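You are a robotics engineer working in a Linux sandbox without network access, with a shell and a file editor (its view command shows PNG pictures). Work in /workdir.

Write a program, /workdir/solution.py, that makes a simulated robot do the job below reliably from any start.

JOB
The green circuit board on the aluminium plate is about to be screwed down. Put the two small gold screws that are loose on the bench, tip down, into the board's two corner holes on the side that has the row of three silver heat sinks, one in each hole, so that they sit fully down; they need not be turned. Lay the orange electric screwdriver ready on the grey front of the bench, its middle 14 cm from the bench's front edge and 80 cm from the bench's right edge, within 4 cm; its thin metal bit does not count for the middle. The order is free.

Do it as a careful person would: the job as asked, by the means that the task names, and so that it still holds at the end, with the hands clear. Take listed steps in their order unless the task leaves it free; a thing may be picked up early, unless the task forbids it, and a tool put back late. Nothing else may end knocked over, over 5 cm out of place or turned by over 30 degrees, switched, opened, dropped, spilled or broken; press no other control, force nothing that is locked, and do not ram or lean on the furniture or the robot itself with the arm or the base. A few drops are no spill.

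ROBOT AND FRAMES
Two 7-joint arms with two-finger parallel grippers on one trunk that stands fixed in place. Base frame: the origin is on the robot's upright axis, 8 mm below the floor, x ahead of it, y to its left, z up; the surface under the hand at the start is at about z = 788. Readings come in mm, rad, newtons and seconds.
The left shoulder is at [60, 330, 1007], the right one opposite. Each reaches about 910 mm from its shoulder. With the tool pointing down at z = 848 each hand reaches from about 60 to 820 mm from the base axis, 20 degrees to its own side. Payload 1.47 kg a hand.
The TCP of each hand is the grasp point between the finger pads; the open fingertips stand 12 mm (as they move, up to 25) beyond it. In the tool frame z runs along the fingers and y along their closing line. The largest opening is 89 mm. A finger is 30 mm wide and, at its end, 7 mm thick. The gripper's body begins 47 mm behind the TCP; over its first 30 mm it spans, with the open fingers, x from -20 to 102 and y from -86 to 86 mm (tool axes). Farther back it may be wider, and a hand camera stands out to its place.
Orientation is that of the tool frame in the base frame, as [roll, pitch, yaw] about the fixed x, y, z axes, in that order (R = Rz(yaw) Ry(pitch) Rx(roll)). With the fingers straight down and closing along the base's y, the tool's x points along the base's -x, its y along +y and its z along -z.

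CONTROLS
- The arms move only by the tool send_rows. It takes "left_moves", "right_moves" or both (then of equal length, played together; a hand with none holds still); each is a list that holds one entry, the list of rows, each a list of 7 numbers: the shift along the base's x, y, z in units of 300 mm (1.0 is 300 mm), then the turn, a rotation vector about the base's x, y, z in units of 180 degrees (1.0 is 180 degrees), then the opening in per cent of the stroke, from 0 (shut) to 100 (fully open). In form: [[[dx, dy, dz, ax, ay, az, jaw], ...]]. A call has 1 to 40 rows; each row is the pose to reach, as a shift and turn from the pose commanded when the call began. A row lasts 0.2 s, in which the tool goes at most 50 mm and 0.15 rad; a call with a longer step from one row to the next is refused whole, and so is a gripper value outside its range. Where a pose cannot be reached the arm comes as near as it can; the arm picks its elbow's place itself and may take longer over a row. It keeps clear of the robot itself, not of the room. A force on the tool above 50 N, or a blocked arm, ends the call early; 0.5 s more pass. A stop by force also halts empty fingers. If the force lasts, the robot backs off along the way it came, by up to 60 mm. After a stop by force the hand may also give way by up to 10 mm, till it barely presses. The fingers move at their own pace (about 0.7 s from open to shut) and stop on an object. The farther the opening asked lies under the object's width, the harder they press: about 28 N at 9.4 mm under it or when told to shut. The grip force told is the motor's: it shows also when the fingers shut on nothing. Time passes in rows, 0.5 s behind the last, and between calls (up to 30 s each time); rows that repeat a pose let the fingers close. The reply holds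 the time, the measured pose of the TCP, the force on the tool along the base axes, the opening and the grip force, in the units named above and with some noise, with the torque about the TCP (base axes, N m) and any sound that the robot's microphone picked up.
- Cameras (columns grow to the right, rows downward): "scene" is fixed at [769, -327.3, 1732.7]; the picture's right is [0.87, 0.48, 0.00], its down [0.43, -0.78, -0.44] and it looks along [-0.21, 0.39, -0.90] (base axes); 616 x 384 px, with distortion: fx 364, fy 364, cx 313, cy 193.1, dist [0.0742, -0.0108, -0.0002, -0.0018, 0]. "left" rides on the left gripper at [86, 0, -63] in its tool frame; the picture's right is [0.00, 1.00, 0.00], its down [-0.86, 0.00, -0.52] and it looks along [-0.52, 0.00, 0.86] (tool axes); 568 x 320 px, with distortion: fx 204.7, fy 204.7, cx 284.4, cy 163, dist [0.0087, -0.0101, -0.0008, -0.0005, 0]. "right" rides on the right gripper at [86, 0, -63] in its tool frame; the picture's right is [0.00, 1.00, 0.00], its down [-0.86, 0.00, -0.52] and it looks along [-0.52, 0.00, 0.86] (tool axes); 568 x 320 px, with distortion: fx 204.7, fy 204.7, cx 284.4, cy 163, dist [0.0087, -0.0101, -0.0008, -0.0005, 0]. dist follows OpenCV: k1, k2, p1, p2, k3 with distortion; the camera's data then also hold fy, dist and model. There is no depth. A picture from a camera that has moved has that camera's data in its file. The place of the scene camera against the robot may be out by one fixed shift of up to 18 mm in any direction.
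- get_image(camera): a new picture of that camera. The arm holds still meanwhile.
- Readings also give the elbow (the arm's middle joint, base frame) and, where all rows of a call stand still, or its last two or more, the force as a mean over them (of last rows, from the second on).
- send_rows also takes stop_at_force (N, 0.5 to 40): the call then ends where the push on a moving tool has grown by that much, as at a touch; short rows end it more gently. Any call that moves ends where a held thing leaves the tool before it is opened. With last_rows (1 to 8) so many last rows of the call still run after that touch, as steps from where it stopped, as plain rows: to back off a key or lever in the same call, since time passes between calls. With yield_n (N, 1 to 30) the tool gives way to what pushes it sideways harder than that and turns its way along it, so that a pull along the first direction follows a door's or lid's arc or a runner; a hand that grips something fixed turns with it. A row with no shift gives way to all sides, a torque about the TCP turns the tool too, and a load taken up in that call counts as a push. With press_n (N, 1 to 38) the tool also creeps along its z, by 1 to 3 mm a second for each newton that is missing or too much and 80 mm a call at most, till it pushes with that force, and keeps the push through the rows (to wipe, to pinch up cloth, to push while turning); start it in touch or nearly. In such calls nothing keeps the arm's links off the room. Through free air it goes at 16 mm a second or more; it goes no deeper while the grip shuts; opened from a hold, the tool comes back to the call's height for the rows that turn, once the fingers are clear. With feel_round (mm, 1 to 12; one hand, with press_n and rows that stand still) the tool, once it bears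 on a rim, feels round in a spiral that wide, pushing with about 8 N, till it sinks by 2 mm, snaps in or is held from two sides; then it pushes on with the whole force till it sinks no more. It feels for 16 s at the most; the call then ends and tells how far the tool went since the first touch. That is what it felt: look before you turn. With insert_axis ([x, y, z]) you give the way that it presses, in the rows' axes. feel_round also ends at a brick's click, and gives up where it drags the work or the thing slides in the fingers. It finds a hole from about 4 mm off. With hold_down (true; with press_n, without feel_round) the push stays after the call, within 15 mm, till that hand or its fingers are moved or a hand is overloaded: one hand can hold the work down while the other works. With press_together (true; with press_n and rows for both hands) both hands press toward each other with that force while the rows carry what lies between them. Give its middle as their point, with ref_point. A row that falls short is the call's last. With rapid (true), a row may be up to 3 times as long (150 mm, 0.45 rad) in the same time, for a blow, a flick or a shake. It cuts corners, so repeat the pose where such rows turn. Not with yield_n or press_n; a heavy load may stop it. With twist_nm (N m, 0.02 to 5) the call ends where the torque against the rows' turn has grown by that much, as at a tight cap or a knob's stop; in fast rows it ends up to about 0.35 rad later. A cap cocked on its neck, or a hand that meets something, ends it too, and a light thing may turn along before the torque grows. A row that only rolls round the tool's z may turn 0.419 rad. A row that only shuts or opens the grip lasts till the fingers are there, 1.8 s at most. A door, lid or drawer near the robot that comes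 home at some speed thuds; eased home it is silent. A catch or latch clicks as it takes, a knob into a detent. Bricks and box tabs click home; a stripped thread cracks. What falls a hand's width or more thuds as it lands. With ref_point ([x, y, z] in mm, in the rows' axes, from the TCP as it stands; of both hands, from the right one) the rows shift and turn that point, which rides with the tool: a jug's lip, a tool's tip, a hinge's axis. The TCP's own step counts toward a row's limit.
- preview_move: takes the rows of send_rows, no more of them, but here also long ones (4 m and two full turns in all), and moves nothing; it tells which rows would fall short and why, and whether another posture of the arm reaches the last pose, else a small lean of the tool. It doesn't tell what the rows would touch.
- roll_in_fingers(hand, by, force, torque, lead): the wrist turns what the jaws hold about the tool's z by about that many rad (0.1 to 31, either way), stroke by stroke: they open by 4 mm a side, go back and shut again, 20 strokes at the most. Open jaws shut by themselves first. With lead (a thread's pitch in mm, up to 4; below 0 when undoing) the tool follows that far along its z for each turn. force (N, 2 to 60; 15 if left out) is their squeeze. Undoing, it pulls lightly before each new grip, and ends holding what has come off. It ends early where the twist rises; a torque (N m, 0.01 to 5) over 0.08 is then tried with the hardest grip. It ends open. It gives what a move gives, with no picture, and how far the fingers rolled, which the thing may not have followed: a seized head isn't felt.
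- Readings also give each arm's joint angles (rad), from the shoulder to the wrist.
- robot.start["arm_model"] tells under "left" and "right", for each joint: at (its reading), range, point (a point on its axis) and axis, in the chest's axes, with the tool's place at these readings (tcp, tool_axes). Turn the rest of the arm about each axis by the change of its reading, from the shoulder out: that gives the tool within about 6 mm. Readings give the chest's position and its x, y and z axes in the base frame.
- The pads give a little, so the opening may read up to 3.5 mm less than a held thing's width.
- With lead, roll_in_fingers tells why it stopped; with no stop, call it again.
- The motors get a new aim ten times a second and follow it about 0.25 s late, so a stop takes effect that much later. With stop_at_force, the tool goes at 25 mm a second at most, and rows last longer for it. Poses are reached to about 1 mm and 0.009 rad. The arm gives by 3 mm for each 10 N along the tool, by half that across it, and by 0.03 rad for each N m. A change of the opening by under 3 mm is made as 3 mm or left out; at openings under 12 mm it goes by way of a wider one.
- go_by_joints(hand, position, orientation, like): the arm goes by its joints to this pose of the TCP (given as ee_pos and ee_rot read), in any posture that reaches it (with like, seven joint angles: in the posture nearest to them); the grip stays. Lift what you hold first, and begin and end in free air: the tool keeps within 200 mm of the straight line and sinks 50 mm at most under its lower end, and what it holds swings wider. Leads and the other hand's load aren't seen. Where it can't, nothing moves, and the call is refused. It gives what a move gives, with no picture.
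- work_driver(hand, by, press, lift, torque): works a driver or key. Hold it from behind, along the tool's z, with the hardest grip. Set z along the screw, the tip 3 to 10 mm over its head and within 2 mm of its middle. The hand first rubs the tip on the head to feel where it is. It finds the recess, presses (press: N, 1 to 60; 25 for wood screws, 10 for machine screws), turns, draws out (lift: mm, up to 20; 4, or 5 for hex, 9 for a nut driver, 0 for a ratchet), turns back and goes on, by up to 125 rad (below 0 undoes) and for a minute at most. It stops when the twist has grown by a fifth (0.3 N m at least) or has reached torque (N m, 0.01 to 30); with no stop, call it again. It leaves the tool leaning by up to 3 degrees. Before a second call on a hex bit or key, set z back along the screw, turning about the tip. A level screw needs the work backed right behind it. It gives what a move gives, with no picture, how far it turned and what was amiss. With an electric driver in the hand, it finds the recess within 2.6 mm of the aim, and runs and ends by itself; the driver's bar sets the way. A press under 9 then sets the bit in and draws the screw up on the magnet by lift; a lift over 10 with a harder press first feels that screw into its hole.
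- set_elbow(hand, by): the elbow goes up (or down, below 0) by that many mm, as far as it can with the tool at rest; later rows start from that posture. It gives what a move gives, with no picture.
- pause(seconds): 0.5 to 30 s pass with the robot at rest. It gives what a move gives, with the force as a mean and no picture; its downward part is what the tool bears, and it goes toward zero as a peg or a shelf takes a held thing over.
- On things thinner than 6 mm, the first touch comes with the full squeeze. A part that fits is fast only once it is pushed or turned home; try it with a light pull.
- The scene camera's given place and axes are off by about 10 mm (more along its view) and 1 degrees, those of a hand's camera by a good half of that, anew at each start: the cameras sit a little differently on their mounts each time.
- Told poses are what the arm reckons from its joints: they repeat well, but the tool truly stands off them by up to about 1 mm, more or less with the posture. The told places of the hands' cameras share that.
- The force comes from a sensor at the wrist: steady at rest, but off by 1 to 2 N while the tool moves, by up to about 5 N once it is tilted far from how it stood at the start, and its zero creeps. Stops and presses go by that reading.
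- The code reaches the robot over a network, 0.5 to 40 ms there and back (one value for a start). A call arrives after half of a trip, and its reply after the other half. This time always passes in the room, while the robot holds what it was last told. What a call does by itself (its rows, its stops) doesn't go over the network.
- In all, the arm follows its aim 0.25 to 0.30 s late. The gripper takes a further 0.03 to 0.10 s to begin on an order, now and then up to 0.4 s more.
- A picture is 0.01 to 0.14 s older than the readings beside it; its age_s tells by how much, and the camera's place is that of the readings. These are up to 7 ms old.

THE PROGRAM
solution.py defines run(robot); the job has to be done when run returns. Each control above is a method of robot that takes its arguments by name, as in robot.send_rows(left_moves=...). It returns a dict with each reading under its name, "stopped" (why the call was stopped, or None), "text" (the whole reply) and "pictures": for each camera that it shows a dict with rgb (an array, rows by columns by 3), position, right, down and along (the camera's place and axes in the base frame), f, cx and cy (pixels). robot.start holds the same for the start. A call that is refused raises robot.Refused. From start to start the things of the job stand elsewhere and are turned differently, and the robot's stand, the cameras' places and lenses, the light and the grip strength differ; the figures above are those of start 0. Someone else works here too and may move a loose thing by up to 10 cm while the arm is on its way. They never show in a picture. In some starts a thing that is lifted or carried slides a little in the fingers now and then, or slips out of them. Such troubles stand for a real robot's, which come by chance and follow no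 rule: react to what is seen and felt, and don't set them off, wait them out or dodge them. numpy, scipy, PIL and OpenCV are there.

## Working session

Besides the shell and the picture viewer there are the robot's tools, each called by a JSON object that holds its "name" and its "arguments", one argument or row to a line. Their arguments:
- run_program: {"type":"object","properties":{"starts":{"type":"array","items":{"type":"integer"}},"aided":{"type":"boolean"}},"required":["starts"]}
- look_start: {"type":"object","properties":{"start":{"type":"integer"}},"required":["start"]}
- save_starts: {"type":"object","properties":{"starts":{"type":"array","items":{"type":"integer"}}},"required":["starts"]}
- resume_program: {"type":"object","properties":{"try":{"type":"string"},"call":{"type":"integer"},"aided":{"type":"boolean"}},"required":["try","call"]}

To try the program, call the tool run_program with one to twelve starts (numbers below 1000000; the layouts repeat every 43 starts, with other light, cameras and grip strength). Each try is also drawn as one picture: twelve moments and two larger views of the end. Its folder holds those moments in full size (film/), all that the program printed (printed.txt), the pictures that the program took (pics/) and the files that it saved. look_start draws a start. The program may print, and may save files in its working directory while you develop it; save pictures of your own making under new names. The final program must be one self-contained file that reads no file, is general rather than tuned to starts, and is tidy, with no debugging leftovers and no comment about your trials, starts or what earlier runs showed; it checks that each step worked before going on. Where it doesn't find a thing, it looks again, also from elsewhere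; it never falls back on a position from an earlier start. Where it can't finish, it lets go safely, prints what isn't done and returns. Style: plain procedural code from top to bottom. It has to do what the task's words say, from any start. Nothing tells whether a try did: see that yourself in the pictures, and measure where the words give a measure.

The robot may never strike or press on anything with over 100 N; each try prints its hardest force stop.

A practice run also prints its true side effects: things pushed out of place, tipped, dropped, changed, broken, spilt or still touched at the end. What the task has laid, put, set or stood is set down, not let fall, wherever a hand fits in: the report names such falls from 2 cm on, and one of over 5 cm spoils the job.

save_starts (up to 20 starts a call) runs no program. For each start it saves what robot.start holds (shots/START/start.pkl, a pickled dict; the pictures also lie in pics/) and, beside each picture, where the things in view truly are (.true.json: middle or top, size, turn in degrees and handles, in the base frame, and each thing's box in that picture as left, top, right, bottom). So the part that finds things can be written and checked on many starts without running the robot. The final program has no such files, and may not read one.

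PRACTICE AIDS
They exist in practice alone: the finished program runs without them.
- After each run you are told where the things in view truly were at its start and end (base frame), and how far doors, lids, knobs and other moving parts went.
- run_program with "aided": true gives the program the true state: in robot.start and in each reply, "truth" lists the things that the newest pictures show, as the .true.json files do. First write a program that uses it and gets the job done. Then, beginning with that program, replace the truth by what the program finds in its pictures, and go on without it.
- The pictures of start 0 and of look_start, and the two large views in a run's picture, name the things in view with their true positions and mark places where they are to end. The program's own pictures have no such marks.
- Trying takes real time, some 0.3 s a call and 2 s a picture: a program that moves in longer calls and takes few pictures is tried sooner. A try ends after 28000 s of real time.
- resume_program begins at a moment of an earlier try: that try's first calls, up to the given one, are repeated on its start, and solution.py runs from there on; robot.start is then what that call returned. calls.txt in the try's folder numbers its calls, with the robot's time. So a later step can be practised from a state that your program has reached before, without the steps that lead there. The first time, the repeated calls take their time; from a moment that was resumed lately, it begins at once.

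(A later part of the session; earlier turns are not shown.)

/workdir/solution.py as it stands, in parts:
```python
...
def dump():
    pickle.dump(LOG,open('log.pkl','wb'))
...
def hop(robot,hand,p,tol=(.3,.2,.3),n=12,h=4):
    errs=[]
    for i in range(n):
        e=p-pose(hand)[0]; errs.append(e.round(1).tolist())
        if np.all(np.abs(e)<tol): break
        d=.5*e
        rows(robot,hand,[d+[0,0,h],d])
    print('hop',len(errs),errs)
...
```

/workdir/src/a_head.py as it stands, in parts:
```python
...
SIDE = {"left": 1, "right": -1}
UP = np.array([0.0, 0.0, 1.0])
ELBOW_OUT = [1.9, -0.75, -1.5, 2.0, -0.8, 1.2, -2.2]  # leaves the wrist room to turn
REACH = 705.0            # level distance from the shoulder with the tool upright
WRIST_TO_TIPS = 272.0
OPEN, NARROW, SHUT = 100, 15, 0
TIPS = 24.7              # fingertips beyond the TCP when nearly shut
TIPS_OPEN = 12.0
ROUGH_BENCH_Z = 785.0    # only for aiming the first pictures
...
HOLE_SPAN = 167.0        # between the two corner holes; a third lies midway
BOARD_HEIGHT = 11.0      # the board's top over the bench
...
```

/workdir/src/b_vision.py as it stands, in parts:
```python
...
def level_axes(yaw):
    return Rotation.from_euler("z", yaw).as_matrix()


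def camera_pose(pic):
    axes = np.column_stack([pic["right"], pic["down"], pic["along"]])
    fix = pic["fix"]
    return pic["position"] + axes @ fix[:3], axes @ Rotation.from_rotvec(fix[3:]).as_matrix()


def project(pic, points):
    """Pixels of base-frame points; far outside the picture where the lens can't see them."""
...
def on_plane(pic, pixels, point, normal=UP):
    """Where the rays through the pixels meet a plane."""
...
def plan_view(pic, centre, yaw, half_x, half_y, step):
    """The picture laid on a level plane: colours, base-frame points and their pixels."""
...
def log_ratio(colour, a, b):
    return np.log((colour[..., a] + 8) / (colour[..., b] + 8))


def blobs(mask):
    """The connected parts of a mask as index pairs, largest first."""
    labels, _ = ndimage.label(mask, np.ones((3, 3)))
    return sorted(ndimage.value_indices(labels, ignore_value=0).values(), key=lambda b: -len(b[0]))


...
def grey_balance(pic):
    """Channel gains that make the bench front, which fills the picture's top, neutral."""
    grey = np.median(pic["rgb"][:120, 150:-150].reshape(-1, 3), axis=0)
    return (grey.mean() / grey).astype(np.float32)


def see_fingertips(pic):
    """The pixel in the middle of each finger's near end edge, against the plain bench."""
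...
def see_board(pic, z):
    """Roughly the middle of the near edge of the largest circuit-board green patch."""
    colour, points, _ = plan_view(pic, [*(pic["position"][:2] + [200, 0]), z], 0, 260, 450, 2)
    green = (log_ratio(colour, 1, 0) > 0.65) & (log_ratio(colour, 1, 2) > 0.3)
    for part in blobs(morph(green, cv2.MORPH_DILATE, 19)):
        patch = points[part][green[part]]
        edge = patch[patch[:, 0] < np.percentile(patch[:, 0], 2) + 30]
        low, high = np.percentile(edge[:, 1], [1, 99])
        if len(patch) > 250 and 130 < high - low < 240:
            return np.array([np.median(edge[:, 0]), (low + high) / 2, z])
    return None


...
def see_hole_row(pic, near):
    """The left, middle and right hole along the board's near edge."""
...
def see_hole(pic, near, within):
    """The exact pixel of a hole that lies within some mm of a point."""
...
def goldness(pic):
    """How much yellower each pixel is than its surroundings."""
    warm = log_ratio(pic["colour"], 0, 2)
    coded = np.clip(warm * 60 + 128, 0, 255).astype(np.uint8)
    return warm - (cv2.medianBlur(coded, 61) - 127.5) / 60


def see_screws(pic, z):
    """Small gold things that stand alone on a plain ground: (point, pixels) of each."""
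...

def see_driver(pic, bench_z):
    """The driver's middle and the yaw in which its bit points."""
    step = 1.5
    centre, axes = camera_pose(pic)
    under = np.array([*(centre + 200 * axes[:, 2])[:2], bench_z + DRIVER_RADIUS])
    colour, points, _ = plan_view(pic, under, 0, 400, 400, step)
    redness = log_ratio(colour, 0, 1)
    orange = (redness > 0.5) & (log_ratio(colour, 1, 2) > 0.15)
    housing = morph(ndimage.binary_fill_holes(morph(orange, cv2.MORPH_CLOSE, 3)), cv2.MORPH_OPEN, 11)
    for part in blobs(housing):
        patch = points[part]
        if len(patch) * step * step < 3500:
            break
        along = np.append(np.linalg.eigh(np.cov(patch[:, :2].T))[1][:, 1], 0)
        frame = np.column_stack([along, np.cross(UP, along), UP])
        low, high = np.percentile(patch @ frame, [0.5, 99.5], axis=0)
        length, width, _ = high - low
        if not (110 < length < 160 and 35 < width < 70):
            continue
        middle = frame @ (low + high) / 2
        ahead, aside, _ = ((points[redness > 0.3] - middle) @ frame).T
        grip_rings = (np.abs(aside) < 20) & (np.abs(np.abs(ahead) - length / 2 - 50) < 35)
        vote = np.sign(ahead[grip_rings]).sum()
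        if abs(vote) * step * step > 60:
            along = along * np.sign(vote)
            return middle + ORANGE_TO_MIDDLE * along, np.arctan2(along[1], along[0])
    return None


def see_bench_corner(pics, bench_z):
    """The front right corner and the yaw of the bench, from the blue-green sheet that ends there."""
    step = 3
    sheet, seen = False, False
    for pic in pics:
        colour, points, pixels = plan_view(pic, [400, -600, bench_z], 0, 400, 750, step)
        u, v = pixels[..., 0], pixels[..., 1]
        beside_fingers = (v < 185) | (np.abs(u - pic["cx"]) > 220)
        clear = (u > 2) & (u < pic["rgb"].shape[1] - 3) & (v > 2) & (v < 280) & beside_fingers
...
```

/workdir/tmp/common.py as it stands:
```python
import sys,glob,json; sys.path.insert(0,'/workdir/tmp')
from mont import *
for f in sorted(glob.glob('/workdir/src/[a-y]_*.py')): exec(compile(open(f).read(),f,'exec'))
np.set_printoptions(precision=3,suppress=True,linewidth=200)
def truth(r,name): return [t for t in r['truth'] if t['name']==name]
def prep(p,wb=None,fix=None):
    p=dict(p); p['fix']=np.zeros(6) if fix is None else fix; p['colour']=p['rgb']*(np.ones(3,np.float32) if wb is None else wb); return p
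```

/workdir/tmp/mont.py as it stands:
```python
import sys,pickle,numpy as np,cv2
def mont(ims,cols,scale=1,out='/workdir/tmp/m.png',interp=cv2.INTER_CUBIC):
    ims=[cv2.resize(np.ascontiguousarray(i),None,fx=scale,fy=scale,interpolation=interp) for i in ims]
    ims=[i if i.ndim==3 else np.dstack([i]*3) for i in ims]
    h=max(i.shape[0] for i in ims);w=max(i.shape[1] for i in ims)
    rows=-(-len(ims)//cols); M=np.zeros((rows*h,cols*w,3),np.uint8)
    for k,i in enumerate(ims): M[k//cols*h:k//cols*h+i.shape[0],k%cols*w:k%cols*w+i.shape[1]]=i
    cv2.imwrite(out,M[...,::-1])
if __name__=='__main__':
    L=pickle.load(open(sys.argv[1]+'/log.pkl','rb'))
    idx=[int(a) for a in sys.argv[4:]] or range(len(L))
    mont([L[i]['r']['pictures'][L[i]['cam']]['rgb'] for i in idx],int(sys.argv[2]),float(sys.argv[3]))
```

View /workdir/tmp/m.png

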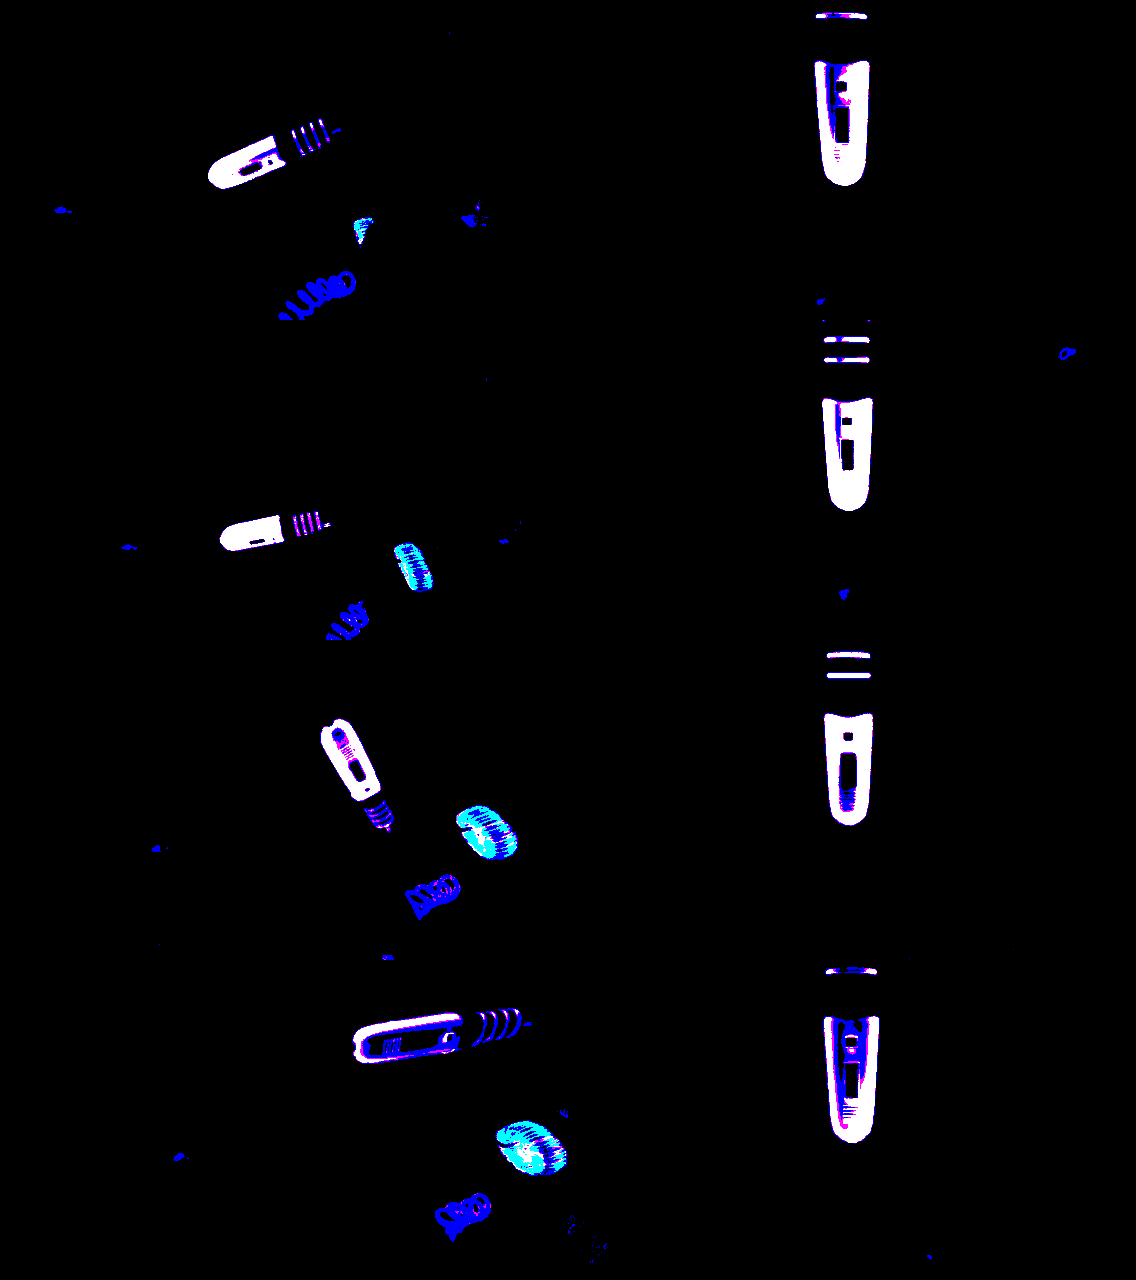

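```bash
cd /workdir && python3 - <<'E'
import re
s=open('src/b_vision.py').read()
a=s.index('def see_driver'); b=s.index('def see_bench_corner')
new='''def see_driver(pic, bench_z):
    """The driver's middle and the yaw in which its bit points, away from the orange housing."""
    step = 1.5
    centre, axes = camera_pose(pic)
    under = np.array([*(centre + 200 * axes[:, 2])[:2], bench_z + DRIVER_RADIUS])
    colour, points, _ = plan_view(pic, under, 0, 400, 400, step)
    redness, yellowness = log_ratio(colour, 0, 1), log_ratio(colour, 1, 2)
    orange = (redness > 0.25) & (yellowness > 0.25 * redness) & (yellowness < 1.1 * redness)
    for rows, cols in blobs(orange & (redness > 0.4)):
        if len(rows) * step * step < 1500:
            break
        hull = cv2.convexHull(np.column_stack([cols, rows]).astype(np.int32))
        patch = points[cv2.fillConvexPoly(np.zeros(orange.shape, np.uint8), hull, 1) > 0]
        along = np.append(np.linalg.eigh(np.cov(patch[:, :2].T))[1][:, 1], 0)
        frame = np.column_stack([along, np.cross(UP, along), UP])
        low, high = np.percentile(patch @ frame, [0.5, 99.5], axis=0)
        length, width, _ = high - low
        if not (110 < length < 170 and 35 < width < 85):
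            continue
        middle = frame @ (low + high) / 2
        ahead, aside, _ = ((points[redness > 0.25] - middle) @ frame).T
        grip_rings = (np.abs(aside) < 20) & (np.abs(np.abs(ahead) - length / 2 - 45) < 35)
        vote = np.sign(ahead[grip_rings]).sum()
        if abs(vote) * step * step > 60:
            along = along * np.sign(vote)
            return middle + ORANGE_TO_MIDDLE * along, np.arctan2(along[1], along[0])
    return None


'''
open('src/b_vision.py','w').write(s[:a]+new+s[b:])
E
python3 tmp/a.py | grep ' r '
```

```text
0 r board [16.  0.] screws [4, 14] fing 0.7 rows [10, 10, 1, 2, 2] close [2, 1] - [5. 4.] -1 [-2.  3.] -0 [-11.   3.] -0
1 r board [  8. -15.] screws [11, 6] fing 0.2 rows [12, 9, 4, 2, 4] close [1, 1] - [-1.  6.] 2 [-1.  4.] -0 [-11.   4.] -1
2 r board [6. 1.] screws [7, 9] fing 0.7 rows [13, 9, 4, 3, 4] close [1, 1] - [1. 4.] 1 [-1.  4.] 1 [-10.   4.] 1
3 r board [14. -3.] screws [22, 11] fing 1.8 rows [12, 15, 4, 4, 4] close [1, 1] - [14. -1.] -4 [-2.  1.] 0 [-11.   3.] 0
4 r board None screws [5, 10] fing 0.1 rows [10, 12, 2, 2, 2] close [1, 1] [ 6. -3.] -5 [-3.  3.] 6 [-5.  3.] 0 [-12.   4.] -0
5 r board [-2. -2.] screws [1, 8] fing 0.1 rows [12, 10, 2, 2, 2] close [1, 1] - [ 8. -1.] -3 [-5.  2.] -0 [-14.   3.] -0
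6 r board [ 3. -3.] screws [5, 11, 308] fing 0.1 rows [14, 8, 3, 2, 4] close [1, 1] - [6. 1.] -1 [-2.  3.] -0 [-10.   4.] -0
7 r board [-1.  0.] screws [8, 7] fing 0.8 rows [12, 9, 3, 4, 3] close [1, 1] - [4. 3.] -1 [-3.  4.] 0 [-11.   3.] 0
8 r board [ 1. -1.] screws [4, 4] fing 0.1 rows [10, 12, 3, 4, 4] close [2, 1] - [2. 2.] 0 [-3.  3.] 0 [-8.  3.] -0
9 r board [-15.  -4.] screws [11, 11] fing 0.5 rows [10, 10, 2, 2, 2] close [2, 1] [ 7. -1.] 2 [ 7. -2.] -3 [-4.  3.] -1 [-10.   3.] -1
10 r board [-9. -6.] screws [6, 11] fing 0.8 rows [8, 14, 4, 4, 3] close [2, 1] [3. 2.] -7 [-2.  4.] 4 [-4.  4.] -1 [-7.  6.] -1
11 r board None screws [4, 8] fing 1.8 rows [12, 12, 2, 4, 2] close [3, 1] [ 4. 14.] 5 [-4.  5.] 9 [-3.  4.] 1 [-11.   3.] 1
```

```bash
cd /workdir && cat > tmp/b.py <<'E'
exec(open('tmp/common.py').read())
ims=[]
for s,i,h in ((4,0,'left'),(4,7,'right'),(11,7,'right'),(7,0,'left')):
    L=pickle.load(open(f'runs/006_start{s}/log.pkl','rb'))
    raw=L[i]['r']['pictures'][h]; wb=grey_balance(raw); p=prep(raw,wb)
    c=p['colour']; gr=log_ratio(c,1,0); gb=log_ratio(c,1,2)
    ims+= [raw['rgb'],np.dstack([((gr>.65)&(gb>.3))*255,((gr>.5)&(gb>.25))*255,((gr>.4)&(gb>.2))*255]).astype(np.uint8)]
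mont(ims,2)
E
python3 tmp/b.py
```

```text
(no output)
```

View /workdir/tmp/m.png

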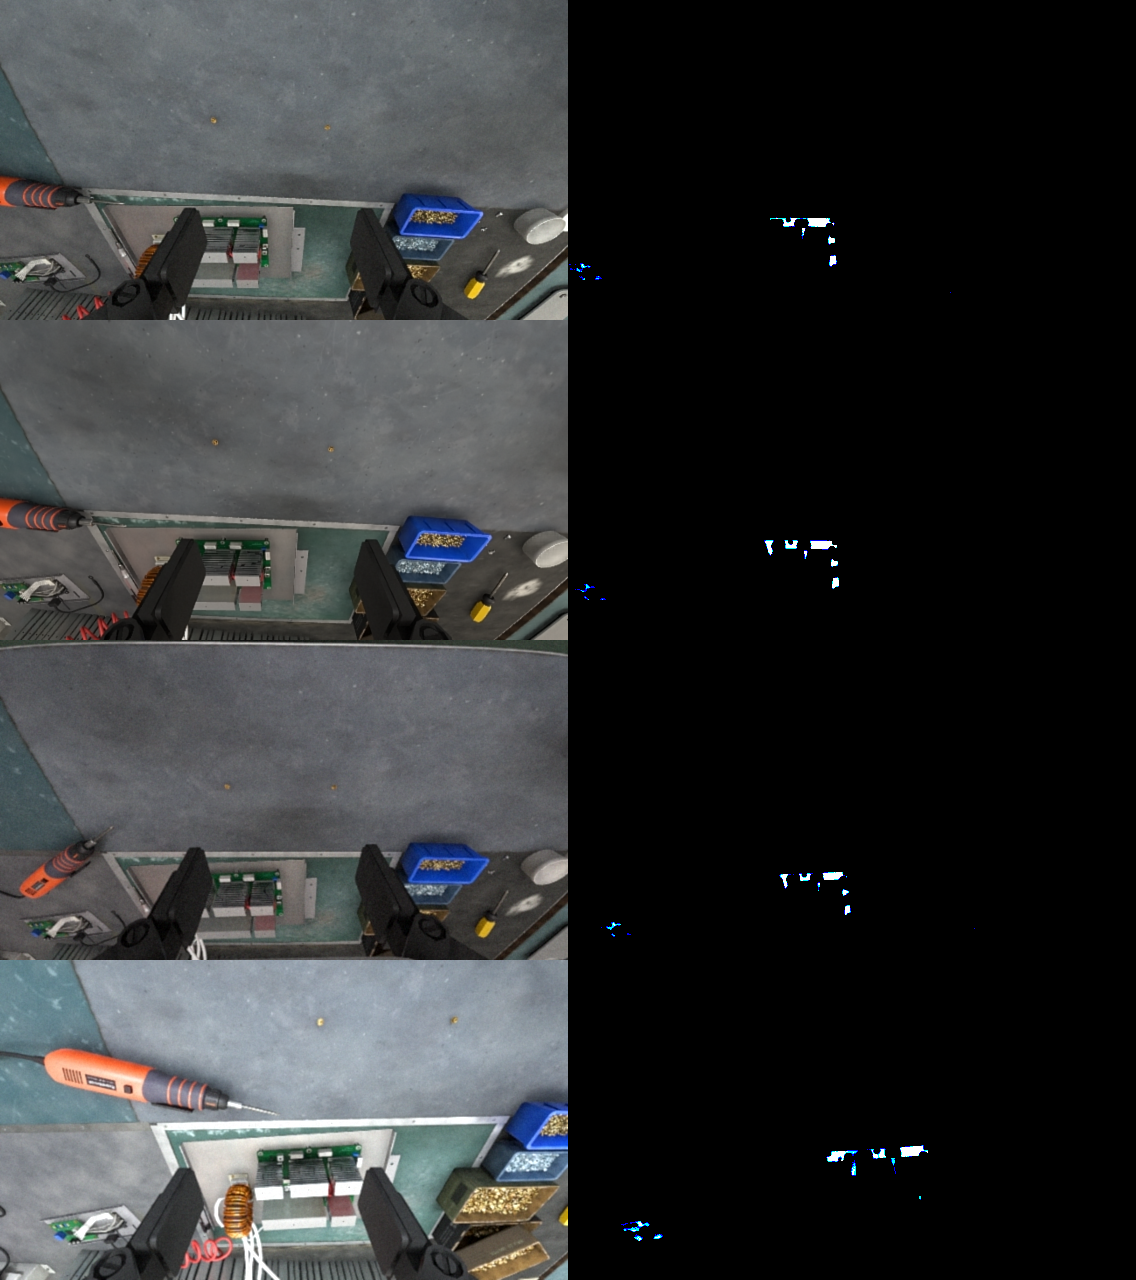

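```bash
cd /workdir && sed -i 's/cv2.MORPH_DILATE, 19)/cv2.MORPH_DILATE, 25)/; s/if len(patch) > 250 and 130 < high - low < 240:/if len(patch) > 200 and 110 < high - low < 240:/' src/b_vision.py && cat > src/c_motion.py <<'E'


# ---------------------------------------------------------------- moving and looking
# "bot" holds the robot, its newest readings and all that has been measured so far.

def tool_axes(yaw, lean=0.0):
    """Fingers down with the camera looking along yaw; lean tips the fingers that way too."""
    return Rotation.from_euler("yz", [np.pi - lean, yaw]).as_matrix()


def pose(bot, hand):
    axes = Rotation.from_euler("xyz", bot.now[hand + "_ee_rot"]).as_matrix()
    return np.array(bot.now[hand + "_ee_pos"], float), axes


def where(bot, hand, spot):
    """The base-frame place of a spot that is given in the tool frame."""
    tcp, axes = pose(bot, hand)
    return tcp + np.asarray(spot) @ axes.T


def from_shoulder(hand, point):
    """Level distance and direction of a point from a shoulder."""
    x, y = point[0] - SHOULDER_X, point[1] - SIDE[hand] * SHOULDER_Y
    return np.hypot(x, y), np.arctan2(y, x)


def play(bot, hand, shifts, turns=0.0, **options):
    shifts = np.asarray(shifts, float)
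    jaws = np.full(len(shifts), bot.jaw[hand])
    rows = np.column_stack([shifts / 300, np.broadcast_to(turns, shifts.shape) / np.pi, jaws])
    bot.now = bot.robot.send_rows(**{hand + "_moves": [rows.tolist()]}, **options)


def move(bot, hand, point, axes=None, spot=TCP, pace=40.0):
    """Bring a spot of the tool to a point in a straight line, at pace mm a row."""
    for _ in range(3):
        tcp, now = pose(bot, hand)
        axes = now if axes is None else axes
        shift, turn = point - axes @ spot - tcp, Rotation.from_matrix(axes @ now.T).as_rotvec()
        count = min(40, 1 + int(max(np.linalg.norm(shift), 330 * np.linalg.norm(turn)) / pace))
        part = np.arange(1, count + 1)[:, None] / count
        play(bot, hand, part * shift, part * turn)
        if bot.now["stopped"]:
            raise RuntimeError(f"the {hand} hand was stopped: {bot.now['stopped']}")
        if np.linalg.norm(where(bot, hand, spot) - point) < 4:
            return
    raise RuntimeError(f"the {hand} hand can't reach {np.round(point)}")


def rise(bot, hand, by, pace=40.0):
    move(bot, hand, pose(bot, hand)[0] + by * UP, pace=pace)


def settle(bot, hand, point, spot):
    """Bring a spot exactly over a point. The arm ignores tiny steps, so each is made as a hop."""
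    for _ in range(8):
        error = point - where(bot, hand, spot)
        if np.linalg.norm(error[:2]) < 0.25 and abs(error[2]) < 1:
            return
        play(bot, hand, 0.6 * error + np.outer([3, 3, 3, 0], UP))


def touch_down(bot, hand, depth, pace=1.0, force=3.0):
    """Lower the hand by depth at the most; tells whether it met something."""
    count = min(40, int(np.ceil(depth / pace)))
    play(bot, hand, np.outer(np.arange(1, count + 1), -UP * depth / count), stop_at_force=force)
    return bot.now["stopped"] is not None


def set_jaw(bot, hand, opening):
    bot.jaw[hand] = opening
    play(bot, hand, np.zeros((3, 3)))
    return bot.now[hand + "_width"]


def swing(bot, hand, point, axes):
    """Go a long way through free air, and arrive with the elbow out."""
    bot.now = bot.robot.go_by_joints(
        hand=hand, position=np.asarray(point, float).tolist(),
        orientation=Rotation.from_matrix(axes).as_euler("xyz").tolist(), like=ELBOW_OUT)
    if bot.now["stopped"]:
        raise RuntimeError(f"the {hand} hand was stopped: {bot.now['stopped']}")


def park(bot, hand):
    if pose(bot, hand)[0][2] < bot.bench_z + 150:
        rise(bot, hand, 60)
        tcp, _ = pose(bot, hand)
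        move(bot, hand, np.array([min(tcp[0], 560), tcp[1], bot.bench_z + 210]))
    swing(bot, hand, [330, SIDE[hand] * 450, bot.bench_z + 275], tool_axes(SIDE[hand] * 0.8))


def look(bot, hand):
    pic = dict(bot.robot.get_image(camera=hand)["pictures"][hand])
    if hand not in bot.gain:
        bot.gain[hand] = grey_balance(pic)
    pic.update(position=np.array(pic["position"], float), fix=bot.fix[hand],
               colour=pic["rgb"] * bot.gain[hand])
    return pic


# ---------------------------------------------------------------- measuring

def adjust(bot, hand, sightings=(), holes=np.zeros((0, 3))):
    """Fit the camera's true pose on the hand, and the holes, to all that it has seen."""
    fix = bot.fix[hand]

    def misses(values):
        fix[:] = values[:6]
        places = values[6:].reshape(-1, 3)
        pixels = [(project(pic, tips) - seen).ravel() for pic, tips, seen in bot.fingers[hand]]
        pixels += [project(pic, places[index]) - seen for pic, index, seen in sightings]
        return np.append(np.concatenate(pixels) / 0.25, fix / MOUNT_SPREAD)

    fit = least_squares(misses, np.append(fix, holes), x_scale="jac", loss="soft_l1", f_scale=2)
    worst = 0.25 * np.abs(misses(fit.x)[:-6]).max()
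    return fit.x[6:].reshape(-1, 3), worst


def find_board(bot, hand):
    for x, y in ((420, 100), (480, -20), (480, 220), (380, 0)):
        swing(bot, hand, [x, y, bot.bench_z + 215], tool_axes(SIDE[hand] * 0.1, 0.2))
        board = see_board(look(bot, hand), bot.bench_z + BOARD_HEIGHT)
        if board is not None:
            return board
    raise RuntimeError("the circuit board is nowhere to be seen")


def sight_fingers(bot, hand, board):
    """Place the camera on the hand by the fingertips, seen against the bench before the board."""
    for back, aside in ((170, 0), (200, 40), (230, -40), (190, 80)):
        move(bot, hand, board + [-back, aside, 90], tool_axes(SIDE[hand] * 0.3))
        bot.fingers[hand] = []
        for opening, tips in ((OPEN, TIPS_OPEN), (NARROW, TIPS)):
            half = set_jaw(bot, hand, opening) / 2 + 4.5
            pic = look(bot, hand)
            seen = see_fingertips(pic)
            if seen is not None:
                bot.fingers[hand].append((pic, where(bot, hand, [[15, -half, tips], [15, half, tips]]), seen))
        if len(bot.fingers[hand]) == 2 and adjust(bot, hand)[1] < 1:
            return
    raise RuntimeError(f"the {hand} camera doesn't show the fingertips clearly")


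def measure_holes(bot, hand):
    """The row of holes along the board's near edge, from several sides."""
    board = find_board(bot, hand)
    if hand not in bot.fingers:
        sight_fingers(bot, hand, board)
    for back, aside in ((30, 0), (60, 40), (10, -40)):
        move(bot, hand, board + [-back, aside, 120], tool_axes(0, 0.35))
        pics = [look(bot, hand)]
        holes = see_hole_row(pics[0], board)
        if holes is not None:
            break
    else:
        raise RuntimeError("the board's holes are nowhere to be seen")
    centre, _ = camera_pose(pics[0])
    holes = centre + (holes - centre) * HOLE_SPAN / np.linalg.norm(holes[0] - holes[2])
    yaw = board_yaw(holes)
    for offset, turn, lean in BOARD_VIEWS:
        move(bot, hand, holes[1] + level_axes(yaw) @ (np.array(offset) * [1, SIDE[hand], 1]),
             tool_axes(yaw + SIDE[hand] * turn, lean))
        pics.append(look(bot, hand))
    for within in (7, 2):
        sightings = [(pic, index, see_hole(pic, holes[index], within)) for pic in pics for index in range(3)]
        sightings = [sighting for sighting in sightings if sighting[2] is not None]
        holes, worst = adjust(bot, hand, sightings, holes)
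    if len(sightings) < 8 or worst > 1.5:
        raise RuntimeError("the pictures don't agree on where the holes are")
    bot.bench_z = holes[:, 2].mean() - BOARD_HEIGHT
    return holes


def board_yaw(holes):
    across = holes[0] - holes[2]
    return np.arctan2(-across[0], across[1])
E
python3 - <<'E'
s=open('/workdir/src/a_head.py').read()
s=s.replace('''ELBOW_OUT =''','''TCP = np.zeros(3)
SHOULDER_X, SHOULDER_Y = 60.0, 330.0
MOUNT_SPREAD = np.array([8, 8, 12, 0.012, 0.012, 0.012])  # how far a camera may sit off its told pose
BOARD_VIEWS = [((-10, 85, 100), 0.0, 0.35), ((-70, -50, 90), 0.5, 0.3), ((-60, 40, 65), 0.0, 0.25), ((-25, 45, 50), 0.1, 0.2)]
ELBOW_OUT =''')
open('/workdir/src/a_head.py','w').write(s)
E
cat > src/d_screws.py <<'E'


# ---------------------------------------------------------------- the screws

GRIP_X = -10.0
HEAD_HEIGHT = 3.0
TIP_DEPTH = 7.8


def find_screw(bot, hand, holes, hole):
    """Of the loose screws before the board, the one nearest to a hole."""
    frame = level_axes(board_yaw(holes))
    for back, aside, height in ((150, 0, 170), (110, 90, 150), (110, -90, 150), (230, 0, 170)):
        swing(bot, hand, holes[1] + frame @ [-back, aside, height], tool_axes(SIDE[hand] * 0.3))
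        found = [point for point, _ in see_screws(look(bot, hand), bot.bench_z + HEAD_HEIGHT)]
        found = [point for point in found if np.all(np.abs((point - holes[1]) @ frame - [-190, 0, 0]) < [180, 260, 50])]
        if found:
            return min(found, key=lambda point: np.linalg.norm(point - hole))
    raise RuntimeError("no loose screw is to be seen")


def see_gold(pic, near, within):
    """The pixels of the gold patch nearest to a point."""
    gold = goldness(pic)
    best = None
    for rows, cols in blobs(gold > 0.2):
        peak = np.percentile(gold[rows, cols], 90)
        core = gold[rows, cols] > 0.45 * peak
        pixels = np.column_stack([cols[core], rows[core]])
        if 20 < len(pixels) < 800 and np.linalg.norm(on_plane(pic, pixels.mean(0), near) - near) < within:
            return pixels
    return None


def pick_screw(bot, hand, screw):
    """Pinch a standing screw by its washer and draw it out. Gives its tip in the tool frame."""
    axes = tool_axes(from_shoulder(hand, screw)[1] + SIDE[hand] * 0.5)
    spot = np.array([GRIP_X, 0, TIPS])
    set_jaw(bot, hand, NARROW)
    move(bot, hand, screw, axes, spot=[75, 0, 50])
    pic = look(bot, hand)
    pixels = see_gold(pic, screw, 15)
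    if pixels is None:
        return None
    screw = on_plane(pic, pixels.mean(0), screw)
    move(bot, hand, screw + 15 * UP, axes, spot)
    if see_gold(look(bot, hand), screw, 4) is None:
        return None
    for _ in range(6):
        move(bot, hand, screw + 1 * UP, axes, spot, pace=5)
        settle(bot, hand, screw + 1 * UP, spot)
        if not touch_down(bot, hand, 9, 0.7):
            return None
        screw[2] = where(bot, hand, spot)[2] + HEAD_HEIGHT
        pic = look(bot, hand)
        pixels = see_gold(pic, screw, 5)
        if pixels is None:
            return None
        screw = on_plane(pic, pixels.mean(0), screw)
        tcp, now = pose(bot, hand)
        x, y, _ = (screw - tcp) @ now
        if abs(x - GRIP_X) < 1.2 and abs(y) < 0.35:
            break
    width = set_jaw(bot, hand, SHUT)
    if not 6 < width < 8:
        set_jaw(bot, hand, NARROW)
        return None
    rise(bot, hand, 12, pace=3)
    rise(bot, hand, 15)
    look(bot, hand)
    return np.array([x, 0, TIPS + TIP_DEPTH])


def hole_axes(hand, holes, hole):
    """The fingers face the heat sinks edge on, and lean only as far as the reach demands."""
    distance, direction = from_shoulder(hand, hole)
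    yaw = board_yaw(holes)
    return tool_axes(yaw, max(0.0, distance - REACH) / (WRIST_TO_TIPS * np.cos(direction - yaw)))


def insert_screw(bot, hand, holes, hole, tip):
    axes = hole_axes(hand, holes, hole)
    frame = level_axes(board_yaw(holes))
    move(bot, hand, hole + frame @ [-40, 0, 9], axes, tip, pace=20)
    move(bot, hand, hole + 5 * UP, axes, tip, pace=10)
    for ahead, aside in PROBES:
        aim = hole + frame @ [ahead, aside, 2.5]
        move(bot, hand, aim, axes, tip, pace=5)
        settle(bot, hand, aim, tip)
        look(bot, hand)
        touch_down(bot, hand, 13, 0.6)
        look(bot, hand)
        if hole[2] - where(bot, hand, tip)[2] > 4.5:
            set_jaw(bot, hand, NARROW)
            rise(bot, hand, 12, pace=3)
            look(bot, hand)
            return True
        rise(bot, hand, 4)
    return False


PROBES = [(0, 0), (1, 0), (-1, 0), (0, 1), (0, -1), (2, 0), (-2, 0), (1, 1), (-1, 1), (1, -1), (-1, -1)]


def set_screws(bot):
    hand = "left"
    holes = measure_holes(bot, hand)
    for index in (0, 2):
        if from_shoulder(hand, holes[index])[0] > max(REACH, from_shoulder("right", holes[index])[0]):
            park(bot, hand)
            hand = "right"
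            holes = measure_holes(bot, hand)
        move(bot, hand, pose(bot, hand)[0] + [-80, 0, 100])
        tip = pick_screw(bot, hand, find_screw(bot, hand, holes, holes[index]))
        if tip is None:
            raise RuntimeError("pick")
        if not insert_screw(bot, hand, holes, holes[index], tip):
            raise RuntimeError("insert")
        move(bot, hand, pose(bot, hand)[0] + [-25, 0, 30])
        set_jaw(bot, hand, OPEN)
        look(bot, hand)
    park(bot, hand)
E
cat > src/f_run.py <<'E'


def run(robot):
    bot = SimpleNamespace(robot=robot, now=robot.start, jaw=dict.fromkeys(SIDE, OPEN), gain={}, fingers={},
                          fix={hand: np.zeros(6) for hand in SIDE}, bench_z=ROUGH_BENCH_Z)
    park(bot, "right")
    park(bot, "left")
    set_screws(bot)
E
cat > src/z_dev.py <<'E'


# ==== DEV ====
import pickle, sys, traceback, time
np.set_printoptions(precision=2, suppress=True, linewidth=200)
LOG = []; NOTES = []
def note(*a): NOTES.append(f"[{len(LOG)}] " + " ".join(map(str, a)))
class Proxy:
    def __init__(s, r): s._r = r; s.start = r.start; s.Refused = r.Refused; s.last = {k: v for k, v in r.start.items() if k not in ('pictures',)}
    def __getattr__(s, name):
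        f = getattr(s._r, name)
        def call(**kw):
            st = [fr.name for fr in traceback.extract_stack()[:-1] if fr.name not in ('wrapped', '<module>')]
            st = '>'.join(st[st.index('run') + 2:])
            try: r = f(**kw)
            except s.Refused as e:
                LOG.append(dict(name=name, kw=kw, st=st, refused=str(e), last=s.last)); raise
            if name != 'get_image': s.last = {k: v for k, v in r.items() if k != 'pictures'}
            LOG.append(dict(name=name, kw=kw, st=st, r=r, last=s.last, cam=kw.get('camera')))
            return r
        return call
STATE = {}
def trace(name):
    f = globals()[name]
    def wrapped(*a, **k):
        if a and isinstance(a[0], SimpleNamespace): STATE['bot'] = a[0]
        r = f(*a, **k); note(name, [x for x in a if isinstance(x, str)], '->', repr(r).replace('\n', '').replace('array', '').replace('  ', '')[:200]); STATE.setdefault(name, []).append((len(LOG), [x for x in a if isinstance(x, (str, np.ndarray, float, int))], r)); return r
    globals()[name] = wrapped
for n in 'find_board adjust measure_holes find_screw pick_screw insert_screw see_driver see_bench_corner held_tip is_seated find_driver grip_driver carry_driver'.split():
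    if n in globals(): trace(n)
_run = run
def run(robot):
    try: _run(Proxy(robot))
    except Exception as e:
        note(traceback.format_exc()); print('EXC', repr(e))
    finally:
        b = STATE.pop('bot', None)
        if b: STATE['fix'] = b.fix; STATE['gain'] = b.gain
        STATE['truth'] = robot.start.get('truth')
        pickle.dump((LOG, STATE), open('log.pkl', 'wb')); open('notes.txt', 'w').write('\n'.join(NOTES) + '\n')
E
cat > build.sh <<'E'
#!/bin/sh
cd /workdir
if [ "$1" = final ]; then cat src/[a-y]_*.py > solution.py; else cat src/[a-y]_*.py $1 src/z_dev.py > solution.py; fi
python3 -m py_compile solution.py && wc -l solution.py
E
chmod +x build.sh; ./build.sh; python3 -c "
import pickle
L=pickle.load(open('runs/006_start0/log.pkl','rb')); print(L[5]['r']['truth'])"
```

```text
626 solution.py
[{'name': 'board screw', 'centre': [522.0, 302.0, 786.0], 'size': [7.0, 7.0, 13.0], 'yaw': -94.0, 'tilt': 0, 'foot_top_z': [780.0, 793.0]}, {'name': 'near left screw hole', 'top': [707.0, 196.0, 797.0], 'size': [5.0, 5.0], 'yaw': -94.0}, {'name': 'near right screw hole', 'top': [704.0, 29.0, 797.0], 'size': [5.0, 5.0], 'yaw': -94.0}, {'name': 'electric screwdriver', 'centre': [589.0, -227.0, 810.0], 'size': [240.0, 50.0, 44.0], 'yaw': -95.0, 'tilt': 0, 'foot_top_z': [788.0, 832.0]}, {'name': 'grey bench front', 'top': [480.0, 275.0, 788.0], 'size': [800.0, 240.0], 'yaw': -94.0}, {'name': 'bright blue parts bin', 'centre': [683.0, 505.0, 811.0], 'size': [118.0, 60.0, 46.0], 'yaw': -96.0, 'tilt': 0, 'foot_top_z': [788.0, 834.0]}, {'name': 'dark blue parts bin', 'centre': [757.0, 494.0, 808.0], 'size': [115.0, 60.0, 40.0], 'yaw': -96.0, 'tilt': 0, 'foot_top_z': [788.0, 828.0]}, {'name': 'dark green screw box', 'centre': [837.0, 463.0, 814.0], 'size': [160.0, 96.0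, 52.0], 'yaw': -96.0, 'tilt': 0, 'foot_top_z': [788.0, 840.0]}, {'name': 'power board', 'centre': [778.0, 111.0, 827.0], 'size': [180.0, 156.0, 61.0], 'yaw': -91.0, 'tilt': 0, 'foot_top_z': [796.0, 858.0]}, {'name': 'aluminium chassis plate', 'centre': [797.0, 86.0, 835.0], 'size': [381.0, 236.0, 95.0], 'yaw': -91.0, 'tilt': 0, 'foot_top_z': [788.0, 883.0]}, {'name': 'direction switch', 'centre': [586.0, -223.0, 834.0], 'handles': [[586.0, -223.0, 836.0]], 'moves': 'slides', 'axis': [-0.1, -1.0, 0.0], 'now': 0.0, 'shut_open': [0.0, 9.0]}, {'name': 'black screw box', 'centre': [951.0, 487.0, 815.0], 'size': [152.0, 122.0, 55.0], 'yaw': -95.0, 'tilt': 0, 'foot_top_z': [788.0, 843.0]}, {'name': 'white screw pot', 'centre': [724.0, 739.0, 804.0], 'size': [70.0, 70.0, 33.0], 'yaw': -94.0, 'tilt': 0, 'foot_top_z': [788.0, 821.0]}, {'name': 'brown screw box', 'centre': [976.0, 496.0, 862.0], 'size': [145.0, 100.0, 39.0], 'yaw': -48.0, 'tilt': 0, 'foot_top_z': [843.0, 882.0]}, {'name': 'screwdriver bit', 'centre': [600.0, -85.0, 810.0], 'moves': 'turns', 'axis': [0.1, 1.0, 0.0], 'pivot': [599.0, -92.0, 810.0], 'now': -0.0, 'shut_open': [0.0, 360.0]}]
```

{"name": "run_program", "arguments": {
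  "starts": [0,1,2],
  "aided": true
}}

```text
start 0: the program ran to its end; ended at 97 s after 89 calls; force stops 0; side effects: set screw is still touched; picture: runs/007_start0/film.png
truly, at the start (base frame, mm): near left screw hole top [707.0, 196.0, 797.0], turned -94.0 degrees; near right screw hole top [704.0, 29.0, 797.0], turned -94.0 degrees; electric screwdriver middle [589.0, -227.0, 810.0], turned -95.0 degrees; grey bench front top [480.0, 275.0, 788.0], turned -94.0 degrees; direction switch middle [586.0, -223.0, 834.0], slid to 0.0 (shut 0.0, open 9.0); torque ring middle [596.0, -126.0, 810.0], turned to -0.0 degrees (shut -60.0, open 60.0); screwdriver bit middle [600.0, -85.0, 810.0], turned to -0.0 degrees (shut 0.0, open 360.0); screwdriver trigger middle [616.0, -183.0, 810.0], turned to -0.0 degrees (shut 0.0, open 6.0); air screwdriver bit middle [768.0, -116.0, 796.0], turned to 0.0 degrees (shut 0.0, open 360.0); aluminium chassis plate middle [797.0, 86.0, 835.0], turned -91.0 degrees
truly, at the end (base frame, mm): board screw middle [711.0, 195.0, 798.0], turned -102.0 degrees; near left screw hole top [707.0, 196.0, 797.0], turned -94.0 degrees; board screw middle [699.0, 28.0, 810.0], turned -119.0 degrees; near right screw hole top [704.0, 29.0, 797.0], turned -94.0 degrees; electric screwdriver middle [589.0, -227.0, 810.0], turned -95.0 degrees; grey bench front top [480.0, 275.0, 788.0], turned -94.0 degrees; aluminium chassis plate middle [797.0, 86.0, 835.0], turned -91.0 degrees; power board middle [778.0, 111.0, 827.0], turned -91.0 degrees; screwdriver bit middle [600.0, -85.0, 810.0], turned to -0.0 degrees (shut 0.0, open 360.0); thermistor wire middle [848.0, 1.0, 843.0]; air screwdriver bit middle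 [768.0, -116.0, 796.0], turned to 0.0 degrees (shut 0.0, open 360.0); torque ring middle [596.0, -126.0, 810.0], turned to -0.0 degrees (shut -60.0, open 60.0); sensor lead middle [846.0, -77.0, 803.0]; sensor lead middle [846.0, -80.0, 803.0]; screwdriver trigger middle [616.0, -183.0, 810.0], turned to -0.0 degrees (shut 0.0, open 6.0); air screwdriver middle [866.0, -118.0, 796.0], turned -2.0 degrees
truly, parts that move: direction switch slides from 0 (shut) to 9 (open) mm: 0 at the start, 0 to 0 on the way, 0 at the end; torque ring turns from -60 (shut) to 60 (open) degrees: -0 at the start, -0 to -0 on the way, -0 at the end; screwdriver bit turns from 0 (shut) to 360 (open) degrees: -0 at the start, -0 to -0 on the way, -0 at the end; screwdriver trigger turns from 0 (shut) to 6 (open) degrees: -0 at the start, -0 to -0 on the way, -0 at the end; air screwdriver bit turns from 0 (shut) to 360 (open) degrees: 0 at the start, 0 to 0 on the way, 0 at the end
EXC RuntimeError("the left hand can't reach [704.  29. 803.]")

start 1: the program ran to its end; ended at 158 s after 154 calls; force stops 0; side effects: set screw is still touched; picture: runs/007_start1/film.png
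truly, at the start (base frame, mm): board screw middle [462.0, 110.0, 787.0], turned -97.0 degrees; near left screw hole top [643.0, -4.0, 798.0], turned -97.0 degrees; board screw middle [443.0, -59.0, 787.0], turned -97.0 degrees; near right screw hole top [632.0, -171.0, 798.0], turned -97.0 degrees; electric screwdriver middle [503.0, -321.0, 810.0], turned -87.0 degrees; grey bench front top [419.0, 84.0, 788.0], turned -97.0 degrees; direction switch middle [500.0, -317.0, 834.0], slid to 0.0 (shut 0.0, open 9.0); screwdriver trigger middle [523.0, -273.0, 810.0], turned to -0.0 degrees (shut 0.0, open 6.0); torque ring middle [494.0, -220.0, 810.0], turned to -0.0 degrees (shut -60.0, open 60.0); screwdriver bit middle [492.0, -179.0, 810.0], turned to -0.0 degrees (shut 0.0, open 360.0); air screwdriver bit middle [689.0, -318.0, 797.0], turned to 0.0 degrees (shut 0.0, open 360.0); aluminium chassis plate middle [727.0, -118.0, 836.0], turned -94.0 degrees; thermistor wire middle [774.0, -206.0, 844.0]; coiled air hose middle [824.0, -438.0, 1048.0]; sensor lead middle [768.0, -287.0, 804.0]; sensor lead middle [769.0, -283.0, 804.0]
truly, at the end (base frame, mm): board screw middle [651.0, -7.0, 803.0], turned -106.0 degrees; near left screw hole top [643.0, -4.0, 798.0], turned -97.0 degrees; near right screw hole top [632.0, -171.0, 798.0], turned -97.0 degrees; electric screwdriver middle [503.0, -321.0, 810.0], turned -87.0 degrees; grey bench front top [419.0, 84.0, 788.0], turned -97.0 degrees; power board middle [710.0, -92.0, 828.0], turned -94.0 degrees; aluminium chassis plate middle [727.0, -118.0, 836.0], turned -94.0 degrees; screwdriver bit middle [492.0, -179.0, 810.0], turned to -0.0 degrees (shut 0.0, open 360.0); thermistor wire middle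 [774.0, -206.0, 844.0]; torque ring middle [494.0, -220.0, 810.0], turned to -0.0 degrees (shut -60.0, open 60.0); choke lead middle [853.0, -188.0, 881.0]; screwdriver trigger middle [523.0, -273.0, 810.0], turned to -0.0 degrees (shut 0.0, open 6.0); choke lead middle [844.0, -216.0, 837.0]; dark green screw box middle [784.0, 257.0, 814.0], turned -98.0 degrees; dark blue parts bin middle [705.0, 291.0, 808.0], turned -98.0 degrees; sensor lead middle [769.0, -283.0, 804.0]
truly, parts that move: direction switch slides from 0 (shut) to 9 (open) mm: 0 at the start, 0 to 0 on the way, 0 at the end; screwdriver trigger turns from 0 (shut) to 6 (open) degrees: -0 at the start, -0 to -0 on the way, -0 at the end; torque ring turns from -60 (shut) to 60 (open) degrees: -0 at the start, -0 to -0 on the way, -0 at the end; screwdriver bit turns from 0 (shut) to 360 (open) degrees: -0 at the start, -0 to -0 on the way, -0 at the end; air screwdriver bit turns from 0 (shut) to 360 (open) degrees: 0 at the start, 0 to 0 on the way, 0 at the end
EXC RuntimeError('insert')

start 2: the program ran to its end; ended at 127 s after 111 calls; force stops 0; side effects: none; picture: runs/007_start2/film.png
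truly, at the start (base frame, mm): near left screw hole top [593.0, 47.0, 795.0], turned -93.0 degrees; near right screw hole top [592.0, -120.0, 795.0], turned -93.0 degrees; electric screwdriver middle [482.0, -292.0, 807.0], turned -94.0 degrees; grey bench front top [365.0, 123.0, 785.0], turned -93.0 degrees; direction switch middle [479.0, -288.0, 832.0], slid to 0.0 (shut 0.0, open 9.0); torque ring middle [486.0, -191.0, 807.0], turned to -0.0 degrees (shut -60.0, open 60.0); screwdriver trigger middle [507.0, -247.0, 807.0], turned to -0.0 degrees (shut 0.0, open 6.0); screwdriver bit middle [489.0, -150.0, 807.0], turned to -0.0 degrees (shut 0.0, open 360.0); air screwdriver bit middle [657.0, -264.0, 794.0], turned to 0.0 degrees (shut 0.0, open 360.0); power board middle [665.0, -37.0, 825.0], turned -90.0 degrees; aluminium chassis plate middle [684.0, -62.0, 833.0], turned -90.0 degrees; thermistor wire middle [736.0, -147.0, 841.0]; coiled air hose middle [799.0, -376.0, 1045.0]; bright blue parts bin middle [565.0, 356.0, 808.0], turned -95.0 degrees; sensor lead middle [735.0, -228.0, 801.0]; sensor lead middle [735.0, -225.0, 801.0]
truly, at the end (base frame, mm): board screw middle [599.0, 47.0, 796.0], turned -74.0 degrees; near left screw hole top [593.0, 47.0, 795.0], turned -93.0 degrees; board screw middle [595.0, -120.0, 796.0], turned -96.0 degrees; near right screw hole top [592.0, -120.0, 795.0], turned -93.0 degrees; electric screwdriver middle [482.0, -292.0, 807.0], turned -94.0 degrees; grey bench front top [365.0, 123.0, 785.0], turned -93.0 degrees; direction switch middle [479.0, -288.0, 832.0], slid to 0.0 (shut 0.0, open 9.0); bright blue parts bin middle [565.0, 356.0, 808.0], turned -95.0 degrees; screwdriver trigger middle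 [507.0, -247.0, 807.0], turned to -0.0 degrees (shut 0.0, open 6.0); torque ring middle [486.0, -191.0, 807.0], turned to -0.0 degrees (shut -60.0, open 60.0); dark blue parts bin middle [640.0, 345.0, 805.0], turned -95.0 degrees; screwdriver bit middle [489.0, -150.0, 807.0], turned to -0.0 degrees (shut 0.0, open 360.0)
truly, parts that move: direction switch slides from 0 (shut) to 9 (open) mm: 0 at the start, 0 to 0 on the way, 0 at the end; torque ring turns from -60 (shut) to 60 (open) degrees: -0 at the start, -0 to -0 on the way, -0 at the end; screwdriver trigger turns from 0 (shut) to 6 (open) degrees: -0 at the start, -0 to -0 on the way, -0 at the end; screwdriver bit turns from 0 (shut) to 360 (open) degrees: -0 at the start, -0 to -0 on the way, -0 at the end; air screwdriver bit turns from 0 (shut) to 360 (open) degrees: 0 at the start, 0 to 0 on the way, 0 at the end
```

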